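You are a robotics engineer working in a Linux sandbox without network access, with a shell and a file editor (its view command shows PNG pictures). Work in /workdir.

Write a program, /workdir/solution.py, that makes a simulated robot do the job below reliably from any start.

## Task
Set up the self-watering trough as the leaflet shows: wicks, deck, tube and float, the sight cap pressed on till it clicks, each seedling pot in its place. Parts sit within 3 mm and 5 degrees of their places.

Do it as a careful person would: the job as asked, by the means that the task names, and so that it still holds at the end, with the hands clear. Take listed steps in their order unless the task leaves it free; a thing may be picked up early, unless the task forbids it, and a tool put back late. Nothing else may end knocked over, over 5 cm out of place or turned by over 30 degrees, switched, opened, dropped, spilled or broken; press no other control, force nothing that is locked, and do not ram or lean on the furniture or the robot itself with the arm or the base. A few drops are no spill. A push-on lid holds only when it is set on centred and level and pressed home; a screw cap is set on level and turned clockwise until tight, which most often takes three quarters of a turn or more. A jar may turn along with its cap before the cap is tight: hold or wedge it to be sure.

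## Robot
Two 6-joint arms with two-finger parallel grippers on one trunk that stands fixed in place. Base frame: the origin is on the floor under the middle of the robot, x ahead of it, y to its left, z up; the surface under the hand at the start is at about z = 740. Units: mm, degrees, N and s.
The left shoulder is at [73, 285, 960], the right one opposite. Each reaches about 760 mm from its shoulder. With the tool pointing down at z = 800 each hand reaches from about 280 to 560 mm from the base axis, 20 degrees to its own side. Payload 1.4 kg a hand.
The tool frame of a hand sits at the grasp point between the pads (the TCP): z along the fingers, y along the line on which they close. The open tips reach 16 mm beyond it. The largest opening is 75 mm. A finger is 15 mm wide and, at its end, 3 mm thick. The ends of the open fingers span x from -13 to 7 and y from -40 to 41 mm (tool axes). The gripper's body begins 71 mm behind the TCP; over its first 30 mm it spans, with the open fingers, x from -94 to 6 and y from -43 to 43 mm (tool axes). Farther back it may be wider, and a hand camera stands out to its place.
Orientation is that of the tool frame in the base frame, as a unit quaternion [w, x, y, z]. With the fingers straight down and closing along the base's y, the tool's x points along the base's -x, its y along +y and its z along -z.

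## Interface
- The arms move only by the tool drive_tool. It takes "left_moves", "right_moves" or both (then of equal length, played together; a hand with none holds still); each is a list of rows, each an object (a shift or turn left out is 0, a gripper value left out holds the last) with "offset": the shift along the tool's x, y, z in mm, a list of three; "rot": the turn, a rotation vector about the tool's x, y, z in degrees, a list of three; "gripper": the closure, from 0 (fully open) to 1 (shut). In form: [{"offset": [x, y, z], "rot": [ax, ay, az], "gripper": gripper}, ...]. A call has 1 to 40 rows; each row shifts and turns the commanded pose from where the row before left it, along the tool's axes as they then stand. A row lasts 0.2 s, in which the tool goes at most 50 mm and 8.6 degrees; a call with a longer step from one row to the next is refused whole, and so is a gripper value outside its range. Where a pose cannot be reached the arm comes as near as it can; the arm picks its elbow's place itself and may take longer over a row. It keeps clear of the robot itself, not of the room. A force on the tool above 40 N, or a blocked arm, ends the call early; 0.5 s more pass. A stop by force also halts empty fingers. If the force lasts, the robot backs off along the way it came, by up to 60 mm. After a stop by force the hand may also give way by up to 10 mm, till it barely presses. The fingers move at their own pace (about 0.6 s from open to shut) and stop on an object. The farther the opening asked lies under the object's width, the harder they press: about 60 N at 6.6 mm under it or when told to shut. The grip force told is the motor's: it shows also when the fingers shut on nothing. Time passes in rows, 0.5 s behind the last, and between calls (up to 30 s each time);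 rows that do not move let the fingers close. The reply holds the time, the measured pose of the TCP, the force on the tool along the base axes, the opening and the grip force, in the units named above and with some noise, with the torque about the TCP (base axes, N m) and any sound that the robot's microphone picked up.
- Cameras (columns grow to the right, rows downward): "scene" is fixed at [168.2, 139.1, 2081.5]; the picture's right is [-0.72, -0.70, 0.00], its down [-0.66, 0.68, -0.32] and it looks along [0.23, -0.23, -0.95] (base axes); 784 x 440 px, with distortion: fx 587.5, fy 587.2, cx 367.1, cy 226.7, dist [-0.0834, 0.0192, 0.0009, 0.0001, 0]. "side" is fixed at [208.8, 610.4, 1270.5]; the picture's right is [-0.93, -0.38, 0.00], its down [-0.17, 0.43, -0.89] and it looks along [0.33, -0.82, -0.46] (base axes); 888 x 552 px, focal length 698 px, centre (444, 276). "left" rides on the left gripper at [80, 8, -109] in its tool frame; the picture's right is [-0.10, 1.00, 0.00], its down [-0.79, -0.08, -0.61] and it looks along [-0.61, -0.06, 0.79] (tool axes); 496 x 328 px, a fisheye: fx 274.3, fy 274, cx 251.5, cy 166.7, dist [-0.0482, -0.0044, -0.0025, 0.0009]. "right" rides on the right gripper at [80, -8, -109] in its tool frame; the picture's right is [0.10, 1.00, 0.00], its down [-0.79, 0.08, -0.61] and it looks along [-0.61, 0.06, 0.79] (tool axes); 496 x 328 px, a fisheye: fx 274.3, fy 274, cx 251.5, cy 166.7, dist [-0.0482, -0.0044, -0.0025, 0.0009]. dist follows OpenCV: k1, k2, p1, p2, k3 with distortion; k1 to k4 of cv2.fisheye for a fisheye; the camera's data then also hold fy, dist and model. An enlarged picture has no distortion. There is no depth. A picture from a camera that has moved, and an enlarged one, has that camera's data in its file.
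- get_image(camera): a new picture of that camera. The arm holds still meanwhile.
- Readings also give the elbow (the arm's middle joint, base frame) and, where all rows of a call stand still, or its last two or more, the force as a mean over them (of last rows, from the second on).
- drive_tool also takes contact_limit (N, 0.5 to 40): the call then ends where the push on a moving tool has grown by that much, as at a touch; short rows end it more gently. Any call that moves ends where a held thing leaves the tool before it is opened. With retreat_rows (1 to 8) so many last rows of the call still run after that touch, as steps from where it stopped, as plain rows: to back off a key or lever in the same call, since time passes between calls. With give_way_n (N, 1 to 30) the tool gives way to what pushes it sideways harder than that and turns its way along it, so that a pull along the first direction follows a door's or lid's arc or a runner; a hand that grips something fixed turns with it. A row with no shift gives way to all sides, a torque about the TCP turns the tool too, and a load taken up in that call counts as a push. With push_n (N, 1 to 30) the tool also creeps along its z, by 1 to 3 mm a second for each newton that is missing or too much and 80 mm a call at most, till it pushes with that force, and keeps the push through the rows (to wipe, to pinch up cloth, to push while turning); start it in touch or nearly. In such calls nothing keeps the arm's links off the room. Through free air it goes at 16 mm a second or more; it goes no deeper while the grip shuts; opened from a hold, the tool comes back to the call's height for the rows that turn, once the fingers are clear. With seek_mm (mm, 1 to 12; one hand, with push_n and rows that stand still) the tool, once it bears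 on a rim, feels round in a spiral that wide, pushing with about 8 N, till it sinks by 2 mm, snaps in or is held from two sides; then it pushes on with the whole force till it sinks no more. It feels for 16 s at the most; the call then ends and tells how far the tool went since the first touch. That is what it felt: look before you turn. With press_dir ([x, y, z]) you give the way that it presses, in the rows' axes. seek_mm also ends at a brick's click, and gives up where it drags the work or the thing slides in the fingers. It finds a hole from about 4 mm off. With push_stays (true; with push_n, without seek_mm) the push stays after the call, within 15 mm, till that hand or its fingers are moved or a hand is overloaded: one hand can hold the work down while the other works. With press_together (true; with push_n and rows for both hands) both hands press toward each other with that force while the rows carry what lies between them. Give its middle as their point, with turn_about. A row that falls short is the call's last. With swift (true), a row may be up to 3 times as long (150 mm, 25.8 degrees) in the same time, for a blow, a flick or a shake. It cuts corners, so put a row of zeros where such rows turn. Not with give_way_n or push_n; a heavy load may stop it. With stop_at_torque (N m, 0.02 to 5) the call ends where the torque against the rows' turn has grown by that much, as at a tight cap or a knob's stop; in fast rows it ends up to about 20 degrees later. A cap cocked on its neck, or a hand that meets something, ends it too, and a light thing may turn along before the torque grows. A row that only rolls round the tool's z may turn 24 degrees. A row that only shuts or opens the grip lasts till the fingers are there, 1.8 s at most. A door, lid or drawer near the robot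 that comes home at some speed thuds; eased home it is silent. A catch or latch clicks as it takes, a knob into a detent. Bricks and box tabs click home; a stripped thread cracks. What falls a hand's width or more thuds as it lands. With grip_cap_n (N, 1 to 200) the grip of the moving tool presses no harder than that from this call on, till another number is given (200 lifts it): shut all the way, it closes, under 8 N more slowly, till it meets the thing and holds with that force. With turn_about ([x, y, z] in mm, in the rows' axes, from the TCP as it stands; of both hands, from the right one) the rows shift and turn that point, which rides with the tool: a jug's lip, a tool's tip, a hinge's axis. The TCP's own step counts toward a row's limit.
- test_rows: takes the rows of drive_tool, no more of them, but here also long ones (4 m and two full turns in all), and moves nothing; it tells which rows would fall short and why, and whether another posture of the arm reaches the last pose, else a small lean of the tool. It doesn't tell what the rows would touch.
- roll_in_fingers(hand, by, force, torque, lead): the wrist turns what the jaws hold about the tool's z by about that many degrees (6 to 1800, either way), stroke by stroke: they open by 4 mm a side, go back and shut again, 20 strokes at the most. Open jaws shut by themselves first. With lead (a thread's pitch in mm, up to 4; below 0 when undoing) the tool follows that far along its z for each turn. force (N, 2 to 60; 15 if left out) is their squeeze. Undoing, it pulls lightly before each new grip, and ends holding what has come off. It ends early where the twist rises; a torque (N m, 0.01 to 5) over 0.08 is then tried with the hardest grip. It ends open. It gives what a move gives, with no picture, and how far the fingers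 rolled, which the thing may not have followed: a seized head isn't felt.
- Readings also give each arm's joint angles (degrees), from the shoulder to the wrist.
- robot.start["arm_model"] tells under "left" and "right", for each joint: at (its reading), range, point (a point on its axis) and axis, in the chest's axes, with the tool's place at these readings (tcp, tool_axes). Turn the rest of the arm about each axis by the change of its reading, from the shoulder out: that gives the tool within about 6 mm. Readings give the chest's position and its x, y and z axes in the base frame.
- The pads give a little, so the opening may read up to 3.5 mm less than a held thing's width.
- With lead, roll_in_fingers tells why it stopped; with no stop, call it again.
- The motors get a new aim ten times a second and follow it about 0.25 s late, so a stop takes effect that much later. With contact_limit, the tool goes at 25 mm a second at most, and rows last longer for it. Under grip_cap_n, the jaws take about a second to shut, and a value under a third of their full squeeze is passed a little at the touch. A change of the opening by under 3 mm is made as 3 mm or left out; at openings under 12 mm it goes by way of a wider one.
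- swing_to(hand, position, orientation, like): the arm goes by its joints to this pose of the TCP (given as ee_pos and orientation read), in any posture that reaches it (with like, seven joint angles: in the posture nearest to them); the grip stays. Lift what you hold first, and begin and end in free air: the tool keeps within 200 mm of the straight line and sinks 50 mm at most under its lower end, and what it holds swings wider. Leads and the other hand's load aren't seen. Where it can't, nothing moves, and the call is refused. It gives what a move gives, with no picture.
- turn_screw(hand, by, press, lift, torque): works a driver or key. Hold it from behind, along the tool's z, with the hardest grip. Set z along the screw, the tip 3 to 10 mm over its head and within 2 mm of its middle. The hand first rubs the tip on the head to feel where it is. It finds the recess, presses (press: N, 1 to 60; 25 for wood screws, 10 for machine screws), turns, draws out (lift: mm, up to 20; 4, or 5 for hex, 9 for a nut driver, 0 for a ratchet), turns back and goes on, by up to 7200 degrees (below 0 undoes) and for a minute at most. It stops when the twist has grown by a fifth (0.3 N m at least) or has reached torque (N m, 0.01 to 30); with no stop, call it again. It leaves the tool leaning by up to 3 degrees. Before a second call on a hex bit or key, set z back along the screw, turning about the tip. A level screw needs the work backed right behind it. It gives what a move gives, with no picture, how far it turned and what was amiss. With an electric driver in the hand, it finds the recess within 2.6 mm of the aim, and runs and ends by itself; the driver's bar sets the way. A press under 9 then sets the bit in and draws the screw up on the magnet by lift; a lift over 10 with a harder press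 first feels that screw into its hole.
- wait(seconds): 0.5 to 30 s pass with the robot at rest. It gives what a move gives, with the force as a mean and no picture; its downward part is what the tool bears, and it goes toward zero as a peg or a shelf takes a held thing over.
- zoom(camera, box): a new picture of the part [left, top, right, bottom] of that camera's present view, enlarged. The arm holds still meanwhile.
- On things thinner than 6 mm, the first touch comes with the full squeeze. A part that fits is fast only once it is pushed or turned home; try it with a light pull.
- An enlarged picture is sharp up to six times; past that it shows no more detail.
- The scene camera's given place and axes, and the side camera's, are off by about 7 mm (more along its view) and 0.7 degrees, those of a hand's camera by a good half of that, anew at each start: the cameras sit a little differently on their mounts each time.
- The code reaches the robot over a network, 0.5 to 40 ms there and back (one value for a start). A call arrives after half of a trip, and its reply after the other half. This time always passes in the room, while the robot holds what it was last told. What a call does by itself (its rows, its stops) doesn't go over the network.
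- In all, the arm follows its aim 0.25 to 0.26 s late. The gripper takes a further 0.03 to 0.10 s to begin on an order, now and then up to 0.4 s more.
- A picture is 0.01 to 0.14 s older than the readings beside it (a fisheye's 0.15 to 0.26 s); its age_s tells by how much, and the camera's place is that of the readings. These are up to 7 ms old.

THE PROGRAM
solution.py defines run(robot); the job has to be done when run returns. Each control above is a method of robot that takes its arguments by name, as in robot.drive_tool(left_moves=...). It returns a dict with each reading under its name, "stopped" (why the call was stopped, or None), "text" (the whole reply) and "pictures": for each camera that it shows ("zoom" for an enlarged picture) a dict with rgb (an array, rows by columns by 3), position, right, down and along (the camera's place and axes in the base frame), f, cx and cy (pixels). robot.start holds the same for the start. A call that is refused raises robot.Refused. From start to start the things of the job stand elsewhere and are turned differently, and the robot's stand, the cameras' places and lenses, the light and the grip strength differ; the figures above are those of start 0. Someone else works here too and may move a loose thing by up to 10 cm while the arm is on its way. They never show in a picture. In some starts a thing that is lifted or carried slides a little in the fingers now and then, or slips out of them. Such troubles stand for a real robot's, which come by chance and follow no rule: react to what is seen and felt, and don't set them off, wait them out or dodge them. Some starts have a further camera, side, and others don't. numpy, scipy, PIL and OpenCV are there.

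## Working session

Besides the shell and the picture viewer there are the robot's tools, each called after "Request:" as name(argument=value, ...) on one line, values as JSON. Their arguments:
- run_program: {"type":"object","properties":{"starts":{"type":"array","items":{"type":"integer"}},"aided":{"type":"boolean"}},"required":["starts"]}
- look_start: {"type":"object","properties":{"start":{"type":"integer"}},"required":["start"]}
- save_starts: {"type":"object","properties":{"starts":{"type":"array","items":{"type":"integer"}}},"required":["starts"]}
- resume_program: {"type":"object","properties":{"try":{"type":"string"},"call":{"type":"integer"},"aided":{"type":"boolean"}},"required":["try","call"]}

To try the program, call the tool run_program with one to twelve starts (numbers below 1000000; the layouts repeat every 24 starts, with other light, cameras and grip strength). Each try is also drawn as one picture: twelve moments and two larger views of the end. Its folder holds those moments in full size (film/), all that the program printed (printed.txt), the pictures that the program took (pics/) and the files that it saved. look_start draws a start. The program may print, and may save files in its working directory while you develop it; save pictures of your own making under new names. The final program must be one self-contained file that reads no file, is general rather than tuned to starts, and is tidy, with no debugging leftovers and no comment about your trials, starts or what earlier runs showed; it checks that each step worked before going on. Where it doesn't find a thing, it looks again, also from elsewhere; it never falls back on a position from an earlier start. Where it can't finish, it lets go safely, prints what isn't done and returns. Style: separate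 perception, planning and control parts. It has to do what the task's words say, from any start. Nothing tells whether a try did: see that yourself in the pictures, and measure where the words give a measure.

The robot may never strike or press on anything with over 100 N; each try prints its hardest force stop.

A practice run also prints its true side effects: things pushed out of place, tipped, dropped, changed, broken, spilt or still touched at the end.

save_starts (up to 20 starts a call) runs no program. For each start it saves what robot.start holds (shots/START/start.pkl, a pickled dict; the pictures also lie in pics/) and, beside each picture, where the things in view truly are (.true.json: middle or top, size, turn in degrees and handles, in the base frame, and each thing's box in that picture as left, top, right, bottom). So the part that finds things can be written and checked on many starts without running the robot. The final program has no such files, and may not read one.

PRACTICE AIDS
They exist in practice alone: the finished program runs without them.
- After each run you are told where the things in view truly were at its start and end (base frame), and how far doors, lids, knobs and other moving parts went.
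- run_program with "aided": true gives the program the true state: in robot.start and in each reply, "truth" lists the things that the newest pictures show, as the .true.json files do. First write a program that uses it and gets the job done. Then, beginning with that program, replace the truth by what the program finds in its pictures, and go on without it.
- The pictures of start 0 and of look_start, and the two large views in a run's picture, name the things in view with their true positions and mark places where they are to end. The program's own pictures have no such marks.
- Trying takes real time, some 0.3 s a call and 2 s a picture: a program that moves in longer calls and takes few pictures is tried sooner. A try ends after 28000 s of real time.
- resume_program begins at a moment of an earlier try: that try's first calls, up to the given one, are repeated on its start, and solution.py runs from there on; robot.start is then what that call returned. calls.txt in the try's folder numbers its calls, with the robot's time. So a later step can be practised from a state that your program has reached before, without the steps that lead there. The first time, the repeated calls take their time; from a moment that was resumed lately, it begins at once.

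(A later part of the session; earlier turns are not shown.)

```bash
cd /workdir/dev; cat /tmp/sv6.log; cat > t50.py <<'EOF'
from vm import *
import time
def search2(view, shape, T, root, screens, rng, coarsest, count, keep=40):
    samples = Samples(view, shape, T, screens)
    if len(samples) < 8: return []
    some = rng.permutation(len(samples))[:140]
    points, normals, cues = samples.points[some], samples.normals[some], samples.cues[some]
    spread = np.sqrt(np.mean(np.sum((samples.jacobian[some] @ root) ** 2, axis=(1, 2))))
    if spread < 1.5: return []
    extent = np.linalg.norm(samples.pixels.std(0))
    _, gains, axes = np.linalg.svd((samples.jacobian[some] @ root).reshape(-1, 6), full_matrices=False)
    gains = gains / np.sqrt(len(some))
    blurs = [b for b in (12, 8, 5, 3, 2) if b <= max(2, min(spread / 1.5, extent / 4, coarsest))]
    z = rng.standard_normal((int(np.clip(60 * (spread / blurs[0]) ** 2, 1000, count)), 6)) * 1.3
    z[0] = 0
    for blur in blurs[:1] + blurs + [2]:
        d = z @ root.T
        local = points @ Rotation.from_rotvec(d[:, 3:]).as_matrix().transpose(0, 2, 1) + d[:, None, :3]
        score = saturate(view.response(view.project(apply(T, local)), normals, cues, blur)).mean(1)
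        order = np.argsort(0.004 * (z ** 2).sum(1) - score)
        best = z[order[:40]]
        jitter = np.minimum(0.5, 0.7 * blur / np.maximum(gains, 1e-6))
        z = np.vstack([best, np.repeat(best, 20, 0) + (rng.standard_normal((800, 6)) * jitter) @ axes])
    chosen = []
    for candidate in best:
        if all(np.linalg.norm(gains * (axes @ (candidate - c))) > 2.0 for c in chosen): chosen.append(candidate)
    return [twisted(T, root @ c) for c in chosen[:3]]
def fit2(view,shape,T,cov,screens,coarsest,count=6000):
    cov = cov + np.diag([1e-4] * 3 + [1e-8] * 3)
    root, prior_info = np.linalg.cholesky(cov), np.linalg.inv(cov)
    starts = [T]+search2(view, shape, T, root, screens, np.random.default_rng(0),coarsest,count)
    fits = [refine_pose(view, shape, start, T, prior_info, screens) for start in starts]
    return max((f for f in fits if f), key=lambda f: f.score, default=None)
if __name__=='__main__':
  import re
  for run in sys.argv[1:]:
    M=meas(run); log={}
    for l in open(rundir(run)+'/out.txt'):
        m=re.match(r'  m(\d+) c(\d+) (.*?)/(\w+) (\w+) n(\d+) found ([\d.]+) score ([-\d.]+)',l)
        if m: log[int(m[1])]=m
    for i,m in enumerate(M):
        g=log.get(i+1)
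        if not g or float(g[7])>=0.7 or int(g[6])<30: continue
        v=getview(run,m['call']); out=[]
        for co,n in((12,6000),(3,6000),(2,6000)):
            t0=time.process_time(); f=fit2(v,KINDS[m['kind']].shape,m['T'],m['cov'],scr(m),co,n); out.append(f'{f.found:.2f}/{f.score:.2f} {time.process_time()-t0:.1f}s' if f else '-')
        print(run,m['call'],g[3],g[4],g[5],g[6],g[7],g[8],'|',' | '.join(out),flush=True)
EOF
OMP_NUM_THREADS=1 python3 t50.py 042_start614947 040_start740173 040_start180464 042_start23020
```

```text
025_start1 162
024_start10 162
042_start614947 159 deck loose False 224 0.13 0.08 | 0.13/0.08 0.1s | 0.13/0.08 0.1s | 0.13/0.08 0.1s
042_start614947 209 tube loose True 117 0.46 0.30 | 0.46/0.30 0.1s | 0.47/0.31 0.1s | 0.89/0.64 0.1s
042_start614947 211 tube loose False 102 0.36 0.27 | 0.36/0.27 0.2s | 0.61/0.41 0.2s | 0.61/0.41 0.1s
042_start614947 219 tube loose True 117 0.53 0.35 | 0.53/0.35 0.1s | 0.53/0.35 0.1s | 0.72/0.49 0.1s
042_start614947 226 tube loose True 117 0.55 0.36 | 0.55/0.36 0.1s | 0.55/0.36 0.1s | 0.55/0.36 0.1s
042_start614947 228 tube loose True 116 0.41 0.31 | 0.41/0.31 0.2s | 1.00/0.75 0.2s | 1.00/0.75 0.1s
042_start614947 282 float loose True 111 0.69 0.49 | 0.69/0.49 0.1s | 0.69/0.49 0.1s | 0.69/0.49 0.1s
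042_start614947 306 sight cap loose False 115 0.37 0.24 | 0.37/0.24 0.1s | 0.37/0.25 0.1s | 0.37/0.24 0.1s
042_start614947 308 sight cap loose False 123 0.27 0.17 | 0.27/0.17 0.1s | 0.30/0.18 0.2s | 0.30/0.18 0.2s
042_start614947 310 sight cap loose False 163 0.18 0.12 | 0.18/0.12 0.1s | 0.17/0.12 0.1s | 0.09/0.07 0.2s
042_start614947 318 sight cap loose True 117 0.43 0.26 | 0.43/0.26 0.1s | 0.44/0.26 0.1s | 0.42/0.25 0.1s
042_start614947 320 sight cap loose False 116 0.26 0.18 | 0.26/0.18 0.2s | 0.26/0.18 0.2s | 0.27/0.18 0.1s
042_start614947 328 sight cap loose True 117 0.41 0.24 | 0.41/0.24 0.1s | 0.41/0.24 0.1s | 0.41/0.24 0.1s
042_start614947 330 sight cap loose False 117 0.26 0.18 | 0.26/0.18 0.1s | 0.26/0.18 0.2s | 0.26/0.18 0.1s
042_start614947 338 sight cap loose False 117 0.38 0.24 | 0.38/0.24 0.1s | 0.40/0.25 0.1s | 0.39/0.24 0.1s
042_start614947 340 sight cap loose False 123 0.32 0.20 | 0.32/0.20 0.1s | 0.32/0.20 0.1s | 0.34/0.20 0.1s
042_start614947 342 sight cap loose False 121 0.27 0.17 | 0.27/0.17 0.1s | 0.27/0.17 0.2s | 0.27/0.17 0.1s
042_start614947 350 sight cap loose False 117 0.32 0.20 | 0.32/0.20 0.1s | 0.32/0.20 0.1s | 0.34/0.20 0.1s
042_start614947 352 sight cap loose False 123 0.26 0.16 | 0.26/0.16 0.1s | 0.30/0.18 0.1s | 0.32/0.18 0.1s
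042_start614947 354 sight cap loose False 119 0.22 0.13 | 0.22/0.13 0.1s | 0.22/0.13 0.1s | 0.22/0.13 0.1s
042_start614947 362 sight cap loose True 113 0.42 0.28 | 0.42/0.28 0.1s | 0.42/0.28 0.1s | 0.41/0.28 0.1s
042_start614947 364 sight cap loose False 113 0.25 0.17 | 0.25/0.17 0.1s | 0.21/0.16 0.2s | 0.25/0.19 0.1s
042_start614947 372 sight cap loose False 111 0.26 0.15 | 0.26/0.15 0.1s | 0.36/0.24 0.1s | 0.38/0.23 0.1s
042_start614947 374 sight cap loose False 123 0.40 0.27 | 0.40/0.27 0.1s | 0.39/0.27 0.1s | 0.39/0.27 0.1s
042_start614947 376 sight cap loose False 123 0.27 0.14 | 0.27/0.14 0.1s | 0.27/0.14 0.1s | 0.23/0.13 0.1s
042_start614947 384 sight cap loose False 115 0.24 0.11 | 0.24/0.11 0.1s | 0.23/0.11 0.1s | 0.25/0.11 0.1s
042_start614947 386 sight cap loose False 117 0.38 0.27 | 0.38/0.27 0.1s | 0.39/0.27 0.1s | 0.40/0.27 0.1s
042_start614947 388 sight cap loose False 123 0.26 0.16 | 0.26/0.16 0.1s | 0.26/0.16 0.1s | 0.26/0.16 0.1s
040_start740173 346 yellow pot held True 123 0.63 0.36 | 0.63/0.36 0.1s | 0.63/0.36 0.1s | 0.63/0.36 0.1s
040_start740173 350 yellow pot held True 122 0.63 0.37 | 0.63/0.37 0.1s | 0.63/0.37 0.1s | 0.63/0.37 0.1s
040_start740173 356 yellow pot seated True 71 0.56 0.45 | 0.56/0.45 0.0s | 0.56/0.45 0.0s | 0.56/0.45 0.0s
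040_start740173 397 pink pot held True 133 0.68 0.45 | 0.68/0.45 0.1s | 0.68/0.45 0.1s | 0.68/0.45 0.1s
040_start740173 417 blue pot held True 123 0.65 0.36 | 0.65/0.36 0.1s | 0.65/0.36 0.1s | 0.65/0.36 0.1s
040_start740173 422 blue pot held True 123 0.57 0.34 | 0.57/0.34 0.1s | 0.57/0.34 0.1s | 0.57/0.34 0.1s
040_start740173 430 pink pot seated True 75 0.69 0.46 | 0.69/0.46 0.1s | 0.69/0.46 0.0s | 0.69/0.46 0.0s
040_start740173 430 yellow pot seated True 74 0.61 0.45 | 0.61/0.45 0.0s | 0.61/0.45 0.0s | 0.61/0.45 0.0s
040_start180464 38 tube loose True 99 0.55 0.37 | 0.55/0.37 0.1s | 0.91/0.70 0.1s | 0.91/0.70 0.1s
040_start180464 223 sight cap loose False 124 0.11 0.07 | 0.11/0.07 0.1s | 0.11/0.07 0.1s | 0.11/0.07 0.1s
040_start180464 225 sight cap loose False 117 0.03 0.01 | 0.03/0.01 0.1s | 0.03/0.01 0.1s | 0.03/0.02 0.1s
040_start180464 227 sight cap loose False 153 0.00 0.01 | 0.00/0.01 0.1s | 0.00/0.01 0.1s | 0.00/0.01 0.1s
040_start180464 301 yellow pot held True 120 0.67 0.40 | 0.67/0.40 0.1s | 0.67/0.40 0.1s | 0.67/0.40 0.1s
040_start180464 303 yellow pot held True 115 0.68 0.41 | 0.68/0.41 0.1s | 0.68/0.41 0.1s | 0.68/0.41 0.1s
040_start180464 309 yellow pot seated True 74 0.68 0.52 | 0.68/0.52 0.0s | 0.68/0.52 0.0s | 0.68/0.52 0.0s
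040_start180464 374 blue pot held True 136 0.62 0.36 | 0.62/0.36 0.1s | 0.62/0.36 0.1s | 0.62/0.36 0.1s
040_start180464 378 blue pot held True 136 0.63 0.37 | 0.63/0.37 0.1s | 0.63/0.37 0.1s | 0.63/0.37 0.1s
040_start180464 384 blue pot seated True 74 0.65 0.48 | 0.65/0.48 0.1s | 0.65/0.48 0.0s | 0.65/0.48 0.0s
040_start180464 386 pink pot seated True 72 0.62 0.44 | 0.62/0.44 0.1s | 0.62/0.44 0.0s | 0.62/0.44 0.0s
040_start180464 386 blue pot seated True 76 0.67 0.49 | 0.67/0.49 0.0s | 0.67/0.49 0.0s | 0.67/0.49 0.0s
042_start23020 101 deck loose False 223 0.36 0.25 | 0.36/0.25 0.1s | 0.36/0.25 0.1s | 0.36/0.25 0.1s
042_start23020 103 deck loose False 211 0.01 0.01 | 0.01/0.01 0.1s | 0.01/0.01 0.1s | 0.03/0.01 0.1s
042_start23020 105 deck loose False 210 0.04 0.03 | 0.04/0.03 0.1s | 0.05/0.04 0.1s | 0.06/0.04 0.1s
042_start23020 131 trough loose True 168 0.51 0.33 | 0.51/0.33 0.1s | 0.51/0.33 0.1s | 0.51/0.33 0.1s
042_start23020 265 yellow pot held True 134 0.69 0.40 | 0.69/0.40 0.1s | 0.69/0.40 0.1s | 0.69/0.40 0.1s
042_start23020 271 yellow pot seated True 76 0.57 0.40 | 0.57/0.40 0.1s | 0.57/0.40 0.0s | 0.57/0.39 0.0s
042_start23020 285 pink pot held True 126 0.65 0.38 | 0.65/0.38 0.1s | 0.65/0.38 0.1s | 0.66/0.38 0.1s
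042_start23020 302 pink pot held True 124 0.68 0.39 | 0.68/0.39 0.1s | 0.68/0.39 0.1s | 0.68/0.39 0.1s
042_start23020 305 pink pot held True 124 0.64 0.37 | 0.64/0.37 0.1s | 0.64/0.37 0.1s | 0.64/0.37 0.1s
042_start23020 311 pink pot seated True 76 0.58 0.42 | 0.58/0.42 0.1s | 0.58/0.42 0.0s | 0.58/0.42 0.0s
042_start23020 324 blue pot held True 121 0.55 0.31 | 0.55/0.31 0.1s | 0.55/0.31 0.1s | 0.55/0.31 0.1s
042_start23020 328 blue pot held True 121 0.56 0.32 | 0.56/0.32 0.1s | 0.56/0.32 0.1s | 0.56/0.32 0.1s
042_start23020 330 blue pot held True 120 0.57 0.33 | 0.57/0.33 0.1s | 0.57/0.33 0.1s | 0.57/0.33 0.1s
042_start23020 334 blue pot held True 120 0.53 0.31 | 0.53/0.31 0.1s | 0.53/0.31 0.1s | 0.53/0.31 0.1s
042_start23020 338 blue pot held True 119 0.55 0.32 | 0.55/0.32 0.1s | 0.55/0.32 0.1s | 0.55/0.32 0.1s
042_start23020 344 blue pot seated True 77 0.60 0.42 | 0.60/0.42 0.1s | 0.60/0.42 0.0s | 0.61/0.43 0.0s
042_start23020 346 pink pot seated True 54 0.67 0.45 | 0.67/0.45 0.0s | 0.67/0.45 0.0s | 0.67/0.45 0.0s
042_start23020 346 yellow pot seated True 76 0.47 0.32 | 0.47/0.32 0.0s | 0.47/0.32 0.0s | 0.47/0.32 0.0s
042_start23020 346 blue pot seated True 75 0.69 0.46 | 0.69/0.46 0.0s | 0.69/0.46 0.0s | 0.69/0.46 0.0s
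```

```bash
cd /workdir; for r in 042_start644363 042_start288783 040_start587170; do grep -B9 "slipped" runs/$r/out.txt | grep -v "settle\|CHECKPOINT" | cut -c1-170; echo; done; wc -l /tmp/sv6.log
```

```text
  m107 c240 sight cap/loose True n148 found 0.86 score 0.58 sur 1 d [-1.04 -0.25  0.3 ] lean 0.4 at [ 370. -454.  755.]
   take c242 -> None gap 26.5 slip [-0.08 -0.   -0.5  -0.    0.31 -0.18]
   STOP 243 stopped in row 4 (right hand): the held thing left the tool; the commanded pose is now the measured one
   TEXT 243 ['stopped in row 4 (right hand): the held thing left the tool; the commanded pose is now the measured one']
!! Trouble: the sight cap slipped out of the fingers
--
  m147 c338 blue pot/loose True n150 found 0.75 score 0.41 sur 0 d [-0.88 -0.4  -0.28] lean 0.3 at [ 320. -370.  740.]
   take c340 -> None gap 48.7 slip [ 0.57 -0.   -0.06 -0.01 -0.06 30.  ]
   STOP 341 stopped in row 5 (right hand): the held thing left the tool; the commanded pose is now the measured one
   TEXT 341 ['stopped in row 5 (right hand): the held thing left the tool; the commanded pose is now the measured one']
!! Trouble: the blue pot slipped out of the fingers

  m152 c322 blue pot/loose True n149 found 0.77 score 0.47 sur 1 d [-0.48 -1.53  0.42] lean 0.2 at [ 464. -451.  740.]
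   take c325 -> None gap 48.8 slip [ 1.58 -0.    0.62 -0.05 -0.3  20.16]
   STOP 326 stopped in row 5 (right hand): the held thing left the tool; the commanded pose is now the measured one
   TEXT 326 ['stopped in row 5 (right hand): the held thing left the tool; the commanded pose is now the measured one']
!! Trouble: the blue pot slipped out of the fingers

  m48 c145 deck/loose True n221 found 0.96 score 0.72 sur 2 d [-0.42  1.63  2.03] lean 0.3 at [421. 174. 741.]
   take c148 -> None gap 11.5 slip [-0.   -1.09 -0.13 -0.05  0.   -0.  ]
   STOP 149 stopped in row 7 (right hand): the held thing left the tool; the commanded pose is now the measured one
   TEXT 149 ['stopped in row 7 (right hand): the held thing left the tool; the commanded pose is now the measured one']
!! Trouble: the deck slipped out of the fingers

4 /tmp/sv6.log
```

```bash
cd /workdir/dev; cat > e_tmp.py <<'EOF'
from ed import *
sub('c_edges.py','''def search_poses(view, shape, T, root, screens, rng):
    """Annealed random search round T; `root` is the square root of the twist's covariance."""
''','''def search_poses(view, shape, T, root, screens, coarsest, rng):
    """Random search round T, from a blur of `coarsest` pixels down; `root` is the root of the twist's covariance."""
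''')
sub('c_edges.py','min(spread / 1.5, extent / 4))]','min(spread / 1.5, extent / 4, coarsest))]')
sub('c_edges.py','def fit_shape(view, shape, T, covariance, screens=()):','def fit_shape(view, shape, T, covariance, screens=(), coarsest=12):')
sub('c_edges.py','root, screens, np.random.default_rng(0))','root, screens, coarsest, np.random.default_rng(0))')
between('e_teyes.py','    def measure(self, hand, view, thing):','        if surprising:','''    def measure(self, hand, view, thing):
        """Fits the thing in a picture. True: found; False: it isn't there; None: too little of it is in sight.

        While the fit is poor it searches more widely, and also without blur, in which other things' edges mislead less.
        """
        if self.in_sight(hand, view, thing) < 14:
            return None
        screens = self.screens(hand, thing)
        T, covariance = self.belief.expect(hand.camera, thing)
        best = moved = None
        for share, blur, enough in ((0.05, 12, 0.8), (0.05, 2, 0.75), (1, 12, 0.75), (1, 2, 0.6), (12, 12, 1)):
            shaken = share * thing.shake()
            fit = fit_shape(view, thing.kind.shape, T, 1.5 * covariance + shaken, screens, blur)
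            if fit and fit.count >= 14 and (not best or fit.score > best.score + 0.04):
                best, moved = fit.blurred(variances(0.08, 0.08)), shaken
            if best and best.found >= enough:
                break
        surprising = best and best.surprise(T, covariance) > 20
        if not best or best.found < (0.5 if surprising or not thing.sighted else 0.4):
            return False
''')
sub('i_handle.py','''            if seen is False and height:
''','''            if seen is False and height:
                thing.refute(0.4)
''')
EOF
python3 e_tmp.py; sed -i 's/^def fit_shape(view,shape,T,cov,screens=()):/def fit_shape(view,shape,T,cov,screens=(),blur=12):/; s/f=_fit(view,shape,T,cov,screens); l=/f=_fit(view,shape,T,cov,screens,blur); l=/' log.py; top -bn1 | head -12; cat /tmp/sv6.log
```

```text
top - 06:27:38 up 12:46,  0 users,  load average: 3.26, 1.63, 1.02
Tasks: 84 total, 3 running, 81 sleep, 0 d-sleep, 0 stopped, 0 zombie
%Cpu(s):100.0 us,  0.0 sy,  0.0 ni,  0.0 id,  0.0 wa,  0.0 hi,  0.0 si,  0.0 st 
MiB Mem :   3984.7 total,   2829.3 free,    809.5 used,    592.7 buff/cache     
MiB Swap:      0.0 total,      0.0 free,      0.0 used.   3175.2 avail Mem 

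  PID USER      PR  NI    VIRT    RES    SHR S  %CPU  %MEM     TIME+ COMMAND
13036 agent     20   0  627832 254924  51580 R 103.6   6.2   0:08.84 python3.13
13010 agent     20   0  699944 326732  51952 R  98.6   8.0   0:35.39 python3.13
    1 root      10 -10   67384  15012  10052 S   4.9   0.4   3:18.96 process_a+
    2 root      20   0       0      0      0 S   0.0   0.0   0:00.01 kthreadd
    3 root      20   0       0      0      0 S   0.0   0.0   0:00.00 pool_work+
025_start1 162
024_start10 162
026_start101 159
026_start100 162
026_start102 162
```

```bash
while pgrep -f sv6.py >/dev/null; do sleep 10; done; wc -l /tmp/sv6.log
```

```text
Still running in the background as job /tmp/bash_jobs.1000/4aa1593d2d91 (pid 13066).
```

```bash
wc -l /tmp/sv6.log
```

```text
64 /tmp/sv6.log
```

```bash
cd /workdir/dev; cat > t51.py <<'EOF'
import glob,pickle,numpy as np,collections
np.set_printoptions(precision=2,suppress=True,linewidth=200)
R={f.split('cand_')[1][:-4]:pickle.load(open(f,'rb')) for f in sorted(glob.glob('/workdir/cache/cand_*.pkl'))}
SURE={'sight cap':0.2,'tube':0.36,'wick':0.42,'float':0.36}
for kind in ('sight cap','tube','wick','pink pot','yellow pot','blue pot'):
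    out=[]
    for run,rows in R.items():
        rows=[r for r in rows if r['kind']==kind]
        if not rows: continue
        t=[r for r in rows if r['miss']<12]; f=[r for r in rows if r['miss']>25 and (r['ok'] or kind=='wick')]
        rate=lambda r:r['score']+0.1*r['alone']-0.1*r['far']**2
        bt=max(t,key=rate,default=None); bf=max(f,key=rate,default=None)
        g=lambda r:(r['score'],r['found'],r['alone'],r['far']) if r else (0,0,0,1)
        out.append(((rate(bt) if bt else 0)-(rate(bf) if bf else 0),run,np.array(g(bt)),np.array(g(bf)),bf and bf['m'].round(),bt and round(bt['ang'])))
    out.sort(key=lambda o:o[0]); print(kind,len(out),'true score pct',np.percentile([o[2][0] for o in out],[0,3,10,50]),'found',np.percentile([o[2][1] for o in out],[0,3,10,50]),'false score',np.percentile([o[3][0] for o in out],[50,90,97,100]),'found',np.percentile([o[3][1] for o in out],[50,90,97,100]))
    for o in out[:14 if kind=='sight cap' else 3]: print('  %.2f'%o[0],*o[1:])
EOF
python3 t51.py
```

```text
sight cap 84 true score pct [0.29 0.3  0.33 0.4 ] found [0.55 0.63 0.66 0.75] false score [0.27 0.31 0.34 0.46] found [0.4  0.48 0.53 0.58]
  -0.01 042_start614947 [0.3  0.65 0.33 0.51] [0.26 0.44 1.   0.66] [ 622. -513.  753.] 1
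  -0.01 027_start14 [0.3  0.64 0.58 0.68] [0.3  0.48 1.   0.9 ] [ 348. -641.  754.] 2
  0.01 035_start38 [0.33 0.66 0.58 0.68] [0.31 0.51 1.   0.9 ] [ 333. -656.  754.] 3
  0.04 029_start23 [0.45 0.81 0.75 0.4 ] [0.46 0.58 0.58 0.74] [614. 276. 747.] 1
  0.06 026_start97 [0.31 0.69 0.92 0.56] [0.29 0.37 0.33 0.2 ] [ 607. -238.  747.] 1
  0.06 034_start39 [0.34 0.65 0.75 0.27] [0.3  0.46 1.   0.77] [ 397. -536.  755.] 1
  0.07 036_start67 [0.37 0.69 0.42 0.51] [0.26 0.42 1.   0.63] [ 632. -529.  754.] 1
  0.08 040_start394104 [0.32 0.65 1.   0.3 ] [0.28 0.43 0.58 0.17] [ 601. -105.  752.] 1
  0.09 036_start52 [0.33 0.67 0.92 0.16] [0.31 0.47 0.42 0.49] [ 260. -189.  755.] 2
  0.09 027_start19 [0.36 0.7  0.33 0.52] [0.22 0.34 1.   0.64] [ 635. -532.  756.] 1
  0.09 027_start18 [0.4  0.72 1.   0.52] [0.32 0.49 0.92 0.52] [ 364. -522.  755.] 2
  0.09 041_start394583 [0.29 0.63 0.92 0.39] [0.22 0.35 1.   0.72] [ 587. -623.  758.] 1
  0.09 037_start404167 [0.33 0.7  0.92 0.27] [0.27 0.34 0.58 0.22] [ 721. -119.  758.] 1
  0.10 026_start103 [0.29 0.55 0.83 0.27] [0.21 0.33 1.   0.7 ] [ 580. -592.  754.] 1
tube 84 true score pct [0.   0.47 0.51 0.58] found [0.   0.66 0.71 0.77] false score [0.23 0.3  0.32 0.37] found [0.38 0.51 0.54 0.59]
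  -0.36 028_start21 [0 0 0 1] [0.32 0.44 0.92 0.72] [ 592. -583.  745.] None
  0.15 026_start97 [0.47 0.69 1.   0.36] [0.36 0.54 1.   0.7 ] [ 508. -627.  771.] 1
  0.18 034_start33 [0.5  0.64 0.67 0.22] [0.3  0.5  0.83 0.17] [ 570. -170.  772.] 0
wick 84 true score pct [0.   0.68 0.69 0.71] found [0. 1. 1. 1.] false score [0.32 0.35 0.41 0.48] found [0.46 0.55 0.73 0.85]
  -0.36 028_start21 [0 0 0 1] [0.33 0.5  1.   0.83] [ 382. -616.  757.] None
  0.31 034_start28 [0.71 1.   0.75 0.27] [0.48 0.85 0.58 0.87] [ 527. -629.  763.] 1
  0.39 042_start644363 [0.72 1.   0.75 0.24] [0.41 0.77 0.5  0.8 ] [ 530. -688.  759.] 1
pink pot 84 true score pct [0.42 0.45 0.47 0.54] found [0.69 0.75 0.78 0.87] false score [0.17 0.23 0.24 0.27] found [0.25 0.3  0.32 0.34]
  0.26 034_start32 [0.46 0.8  1.   0.56] [0.19 0.25 1.   0.4 ] [ 527. -273.  768.] 1
  0.27 037_start982129 [0.49 0.84 1.   0.53] [0.21 0.26 0.92 0.36] [ 472. -397.  766.] 1
  0.28 029_start27 [0.45 0.77 1.   0.39] [0.19 0.24 0.92 0.49] [ 422. -463.  768.] 1
yellow pot 84 true score pct [0.4  0.43 0.45 0.52] found [0.6  0.66 0.7  0.83] false score [0.14 0.18 0.19 0.2 ] found [0.24 0.31 0.33 0.36]
  0.25 026_start98 [0.44 0.68 1.   0.43] [0.17 0.31 1.   0.21] [ 503. -111.  765.] 1
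  0.26 029_start24 [0.41 0.65 1.   0.4 ] [0.17 0.27 0.75 0.24] [ 459. -104.  761.] 1
  0.26 040_start587170 [0.4  0.6  1.   0.64] [0.13 0.21 0.92 0.41] [ 535. -336.  764.] 1
blue pot 84 true score pct [0.45 0.46 0.48 0.52] found [0.75 0.78 0.8  0.86] false score [0.06 0.15 0.17 0.18] found [0.08 0.21 0.24 0.29]
  0.29 034_start32 [0.47 0.77 0.75 0.6 ] [0.13 0.18 0.92 0.22] [ 552. -147.  766.] 1
  0.33 024_start8 [0.52 0.83 0.75 0.6 ] [0.14 0.19 0.92 0.22] [ 561. -151.  763.] 1
  0.34 034_start39 [0.47 0.8  0.92 0.54] [0.14 0.19 0.58 0.14] [ 523. -185.  758.] 1
```

```bash
cd /workdir/dev; cat > t52.py <<'EOF'
import glob,pickle,numpy as np,collections
np.set_printoptions(precision=2,suppress=True,linewidth=200)
R={f.split('cand_')[1][:-4]:pickle.load(open(f,'rb')) for f in sorted(glob.glob('/workdir/cache/cand_*.pkl'))}
for ws,wf,wa,wd in ((1,0,.1,.1),(1,.5,.1,.1),(1,1,.1,.1),(0,1,.1,.1),(0,1,.05,.1),(.5,1,.05,.1),(1,1,.1,.2)):
    out=[]; wrong=0
    for run,rows in R.items():
        rows=[r for r in rows if r['kind']=='sight cap' and r['score']>0.2]
        if not rows: continue
        rate=lambda r:(ws*r['score']+wf*r['found']+wa*r['alone']-wd*r['far']**2)
        t=[r for r in rows if r['miss']<12]; f=[r for r in rows if r['miss']>25 and r['ok']]
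        if t and f: out.append(max(map(rate,t))-max(map(rate,f)))
        if t: wrong+=max(t,key=rate)['ang']>20
    out=np.sort(out); print(ws,wf,wa,wd,out[:8],'mean/sd',round(out.mean()/out.std(),2),'wrong way',wrong)
for r in R['028_start21']:
    if r['score']>0.4: print(r['kind'],r['m'].round(),round(r['miss']),round(r['score'],2))
EOF
python3 t52.py; grep "!!\|END" ../runs/028_start21/out.txt
```

```text
1 0 0.1 0.1 [-0.01 -0.01  0.01  0.04  0.06  0.06  0.07  0.08] mean/sd 2.67 wrong way 0
1 0.5 0.1 0.1 [0.07 0.09 0.1  0.13 0.16 0.16 0.19 0.19] mean/sd 3.55 wrong way 0
1 1 0.1 0.1 [0.15 0.16 0.16 0.2  0.25 0.27 0.28 0.3 ] mean/sd 3.83 wrong way 0
0 1 0.1 0.1 [0.14 0.15 0.17 0.19 0.21 0.22 0.23 0.23] mean/sd 4.63 wrong way 0
0 1 0.05 0.1 [0.16 0.17 0.18 0.19 0.2  0.22 0.22 0.22] mean/sd 4.63 wrong way 0
0.5 1 0.05 0.1 [0.16 0.17 0.17 0.22 0.22 0.25 0.26 0.26] mean/sd 4.15 wrong way 0
1 1 0.1 0.2 [0.19 0.2  0.22 0.26 0.27 0.29 0.31 0.31] mean/sd 4.01 wrong way 0
pink pot [ 486. -128.  775.] 3 0.59
yellow pot [ 405. -282.  774.] 5 0.52
blue pot [ 416. -518.  768.] 5 0.48
sight cap [ 664. -258.  754.] 3 0.48
!! Looking again: the fingers didn't close well on the sight cap
!! Looking again: the sight cap isn't where it was
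!! The trough is set up.
END 396 1002 s, cpu 101
```

```bash
cd /workdir/dev; sed -i 's/for ws,wf,wa,wd in (.*):/for ws,wf,wa,wd in ((.5,1,0,.1),(.3,1,0,.1),(.5,1,0,.15),(.5,1,.05,.1)):/' t52.py; python3 t52.py | head -4; python3 sv5.py 028_start21; python3 -c "
import cv2,numpy as np
cv2.imwrite('/workdir/v/b.png',cv2.resize(np.rot90(cv2.imread('/tmp/sv028_start21.png')),None,fx=0.8,fy=0.8,interpolation=cv2.INTER_AREA))"; head -12 ../runs/028_start21/out.txt | cut -c1-150
```

```text
0.5 1 0 0.1 [0.13 0.19 0.19 0.21 0.22 0.23 0.23 0.25] mean/sd 3.99 wrong way 0
0.3 1 0 0.1 [0.14 0.19 0.19 0.2  0.21 0.22 0.23 0.23] mean/sd 4.14 wrong way 0
0.5 1 0 0.15 [0.17 0.21 0.21 0.22 0.23 0.23 0.25 0.26] mean/sd 4.06 wrong way 0
0.5 1 0.05 0.1 [0.16 0.17 0.17 0.22 0.22 0.25 0.26 0.26] mean/sd 4.15 wrong way 0
028_start21 off [-2. -1. -0.]; deck LOST; float LOST; tube LOST; wick LOST; wick LOST; wick LOST [62]
CHECKPOINT 213 advance
survey [c214 418s] 
   survey c218 -> None []
approach [c218 430s] sight cap right az -8 tilt 30 at [ 663. -252.  765.] -> az -0 tilt -6 at [ 443. -350.  765.] stop
    settle 0 left [ 1.94 -1.15  0.64] 0.4 F [-0.5 -0.9  0.2]
  m1 c220 deck/seated True n41 found 1.00 score 0.77 sur 1 d [ 0.36  1.21 -0.52] lean 0.3 at [ 584. -137.  790.]
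  m- c220 sight cap/loose None
sight [c220 443s] sight cap
    settle 0 left [ 0.81 -1.16  3.16] 0.5 F [ 0.8  0.1 -0.6]
  m2 c222 sight cap/loose True n115 found 0.83 score 0.56 sur 1 d [-0.58 -2.54 -0.73] lean 0.5 at [ 679. -230.  755.]
  m- c222 deck/seated None
take [c222 456s] sight cap right az -9 tilt 30 at [ 663. -252.  765.] w 50 play 7.857142857142858
```

View /workdir/v/b.png

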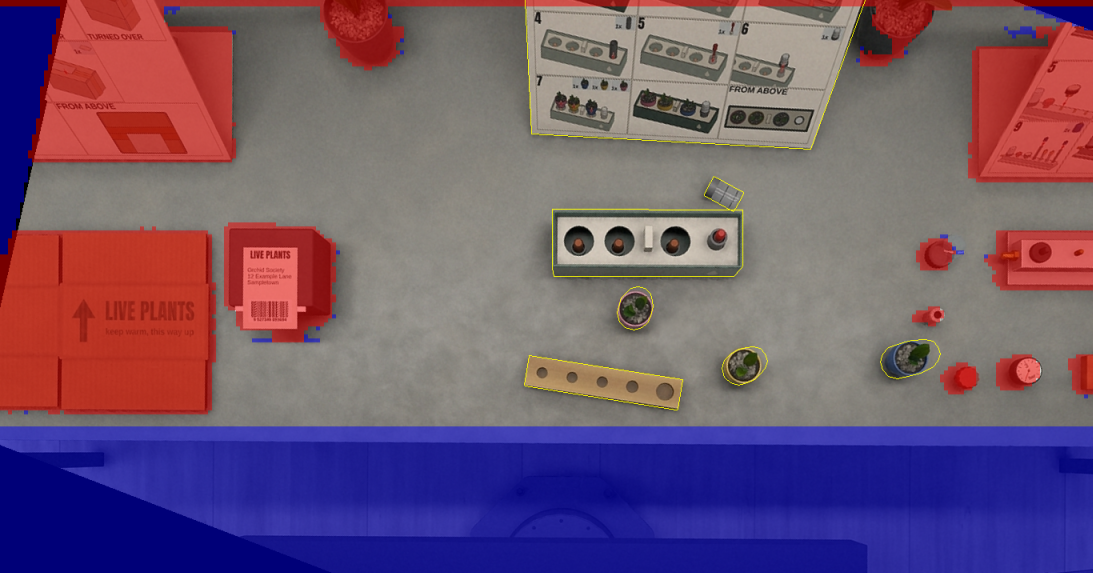

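```bash
cd /workdir/dev; cat > e_tmp.py <<'EOF'
from ed import *
sub('e_survey.py','''        self.bare = main_patch(self.plain)
''','''        self.bare = main_patch(self.plain)
        table_edge = np.percentile(self.bare.argmax(1)[self.bare.any(1)], 25)
        self.bare[:, :int(table_edge)] = True
''')
between('e_survey.py','    def alone(self, kind, pose):','    def fit(self, kind, pose, covariance):','')
sub('e_survey.py','rated.append((fit.score + 0.1 * survey.alone(kind, pose) - 0.1 * far ** 2, fit))','rated.append((fit.found + 0.5 * fit.score - 0.15 * far ** 2, fit))')
sub('e_survey.py','''        """Looks for a lost thing in the plan view, first in the way that it most often rests."""
        kind, least = thing.kind, self.SURE.get(thing.kind, 0.27)
''','''        """Looks for a lost thing in the plan view; the more false finds there were, the better a fit has to be."""
        kind, misled = thing.kind, sum(weight for _, weight in thing.refuted)
        least = self.SURE.get(kind, 0.27) * (1 + 0.1 * misled)
''')
EOF
python3 e_tmp.py; grep -v "^028\|^025_start1$" /tmp/runs.txt | while read r; do head -1 ../runs/$r/out.txt | grep -q "CHECKPOINT 10 \|^ \|^find" && echo $r; done > /tmp/runs2.txt; wc -l /tmp/runs2.txt; cat /tmp/runs2.txt | OMP_NUM_THREADS=1 xargs -P2 -n1 python3 sv5.py > /tmp/sv5.log 2>&1
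```

```text
64 /tmp/runs2.txt
Still running in the background as job /tmp/bash_jobs.1000/bdfae7b3d0a2 (pid 14102).head: cannot open '../runs/026_start100/out.txt' for reading: No such file or directory
head: cannot open '../runs/026_start101/out.txt' for reading: No such file or directory
head: cannot open '../runs/026_start102/out.txt' for reading: No such file or directory
head: cannot open '../runs/026_start103/out.txt' for reading: No such file or directory
head: cannot open '../runs/026_start104/out.txt' for reading: No such file or directory
head: cannot open '../runs/026_start105/out.txt' for reading: No such file or directory
head: cannot open '../runs/026_start106/out.txt' for reading: No such file or directory
head: cannot open '../runs/026_start107/out.txt' for reading: No such file or directory
head: cannot open '../runs/032_start48/out.txt' for reading: No such file or directory
head: cannot open '../runs/033_start50/out.txt' for reading: No such file or directory
head: cannot open '../runs/026_start96/out.txt' for reading: No such file or directory
head: cannot open '../runs/026_start97/out.txt' for reading: No such file or directory
head: cannot open '../runs/026_start98/out.txt' for reading: No such file or directory
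head: cannot open '../runs/026_start99/out.txt' for reading: No such file or directory
```

```bash
grep -c . /tmp/sv5.log; grep ";" /tmp/sv5.log | cut -c1-200; grep -v "off \[" /tmp/sv5.log | head
```

```text
64
025_start13 off [14. 11. -0.]; leaflet LOST [36]
034_start39 off [ 2.  9. -0.]; trough [0. 0. 0.] 180 [27]
040_start394104 off [-1. -6. -0.]; trough [0. 0. 0.] 179 [29]
040_start587170 off [-5.  8. -0.]; yellow pot [ 8. -5. -0.] 0 [31]
036_start59 off [12.  1. -0.]; leaflet LOST [38]
042_start644363 off [ 0. -9. -0.]; trough [0. 0. 0.] 180 [34]
```

```bash
cd /workdir/dev; cat > e_tmp.py <<'EOF'
from ed import *
sub('e_survey.py','rated.append((fit.found + 0.5 * fit.score - 0.15 * far ** 2, fit))','rated.append((fit.score + fit.found * kind.round - 0.15 * far ** 2, fit))')
EOF
python3 e_tmp.py; ./svall.sh 034_start39 040_start394104 042_start644363 025_start13 036_start59 042_start614947 027_start14 035_start38 029_start23 026_start97; grep -h "survey c" ../runs/025_start13/out.txt ../runs/036_start59/out.txt; grep -h -m3 "trough/loose" ../runs/034_start39/out.txt ../runs/042_start644363/out.txt | cut -c1-120
```

```text
034_start39 off [ 2.  9. -0.]; trough [0. 0. 0.] 180 [29]
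040_start394104 off [-1. -6. -0.]; trough [0. 0. 0.] 179 [33]
042_start644363 off [ 0. -9. -0.]; trough [0. 0. 0.] 180 [31]
025_start13 off [14. 11. -0.]; leaflet LOST [37]
036_start59 off [12.  1. -0.]; leaflet LOST [37]
042_start614947 off [-7.  0.  0.] [29]
027_start14 off [ 5.  7. -0.] [32]
035_start38 off [-3. -7. -0.] [35]
029_start23 off [6. 0. 0.] [30]
026_start97 off [-18.  -3.  -0.] [32]
   survey c14 -> None ['leaflet']
   survey c215 -> None ['leaflet']
   survey c219 -> None ['leaflet']
   survey c223 -> None ['leaflet']
   survey c227 -> None ['leaflet']
   survey c231 -> None ['leaflet']
   survey c235 -> None ['leaflet']
   survey c239 -> None ['leaflet']
   survey c14 -> None ['leaflet']
   survey c149 -> None []
   survey c255 -> None []
  m1 c18 trough/loose True n307 found 0.89 score 0.63 sur 6 d [ 4.3  -0.26  5.27] lean 3.0 at [ 568. -127.  740.]
  m- c20 trough/loose None
  m11 c34 trough/loose True n326 found 0.98 score 0.73 sur 1 d [-0.15  1.7   1.57] lean 0.3 at [ 564. -129.  740.]
  m1 c17 trough/loose True n336 found 0.93 score 0.64 sur 5 d [-8.77  4.4  -4.  ] lean 5.1 at [ 549. -183.  740.]
  m7 c20 trough/loose True n33 found 0.88 score 0.66 sur 12 d [0.27 2.15 3.48] lean 0.3 at [ 549. -182.  741.]
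  m11 c32 trough/loose True n362 found 0.90 score 0.63 sur 3 d [-2.72 -2.73  0.49] lean 0.3 at [ 547. -183.  741.]
```

```bash
cd /workdir/dev; mkdir -p /tmp/old && cp *.py /tmp/old/ && cd /tmp/old && sed -i "s#/workdir/src/#/workdir/cache/src_041/#" lib.py && printf '%s\n' 034_start39 040_start394104 042_start644363 036_start59 | OMP_NUM_THREADS=1 xargs -P2 -n1 python3 sv5.py
```

```text
034_start39 off [ 2.  9. -0.]; trough [0. 0. 0.] 180 [36]
040_start394104 off [-1. -6. -0.]; trough [0. 0. 0.] 179 [37]
042_start644363 off [ 0. -9. -0.]; trough [0. 0. 0.] 180 [35]
036_start59 off [12.  1. -0.]; leaflet LOST [38]
```

```bash
cd /workdir && python3 dev/build.py dev/log.py && python3 dev/lint.py; wc -l solution.py src/*.py; ls runs | tail -5
```

```text
unused method _Pk persistent_id
unused method _Un persistent_load
unused local _m {'before', 'shape'}
unused local persistent_id {'s'}
unused local persistent_load {'s'}
2644 lines; longest 248 triple blanks 0
  2644 solution.py
   327 src/a_geometry.py
   250 src/b_parts.py
   193 src/c_edges.py
   164 src/d_belief.py
   441 src/e_survey.py
   119 src/e_teyes.py
   348 src/f_plan.py
   170 src/h_hand.py
   353 src/i_handle.py
   152 src/j_job.py
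  5161 total
042_start288783
042_start343281
042_start441998
042_start614947
042_start644363
```

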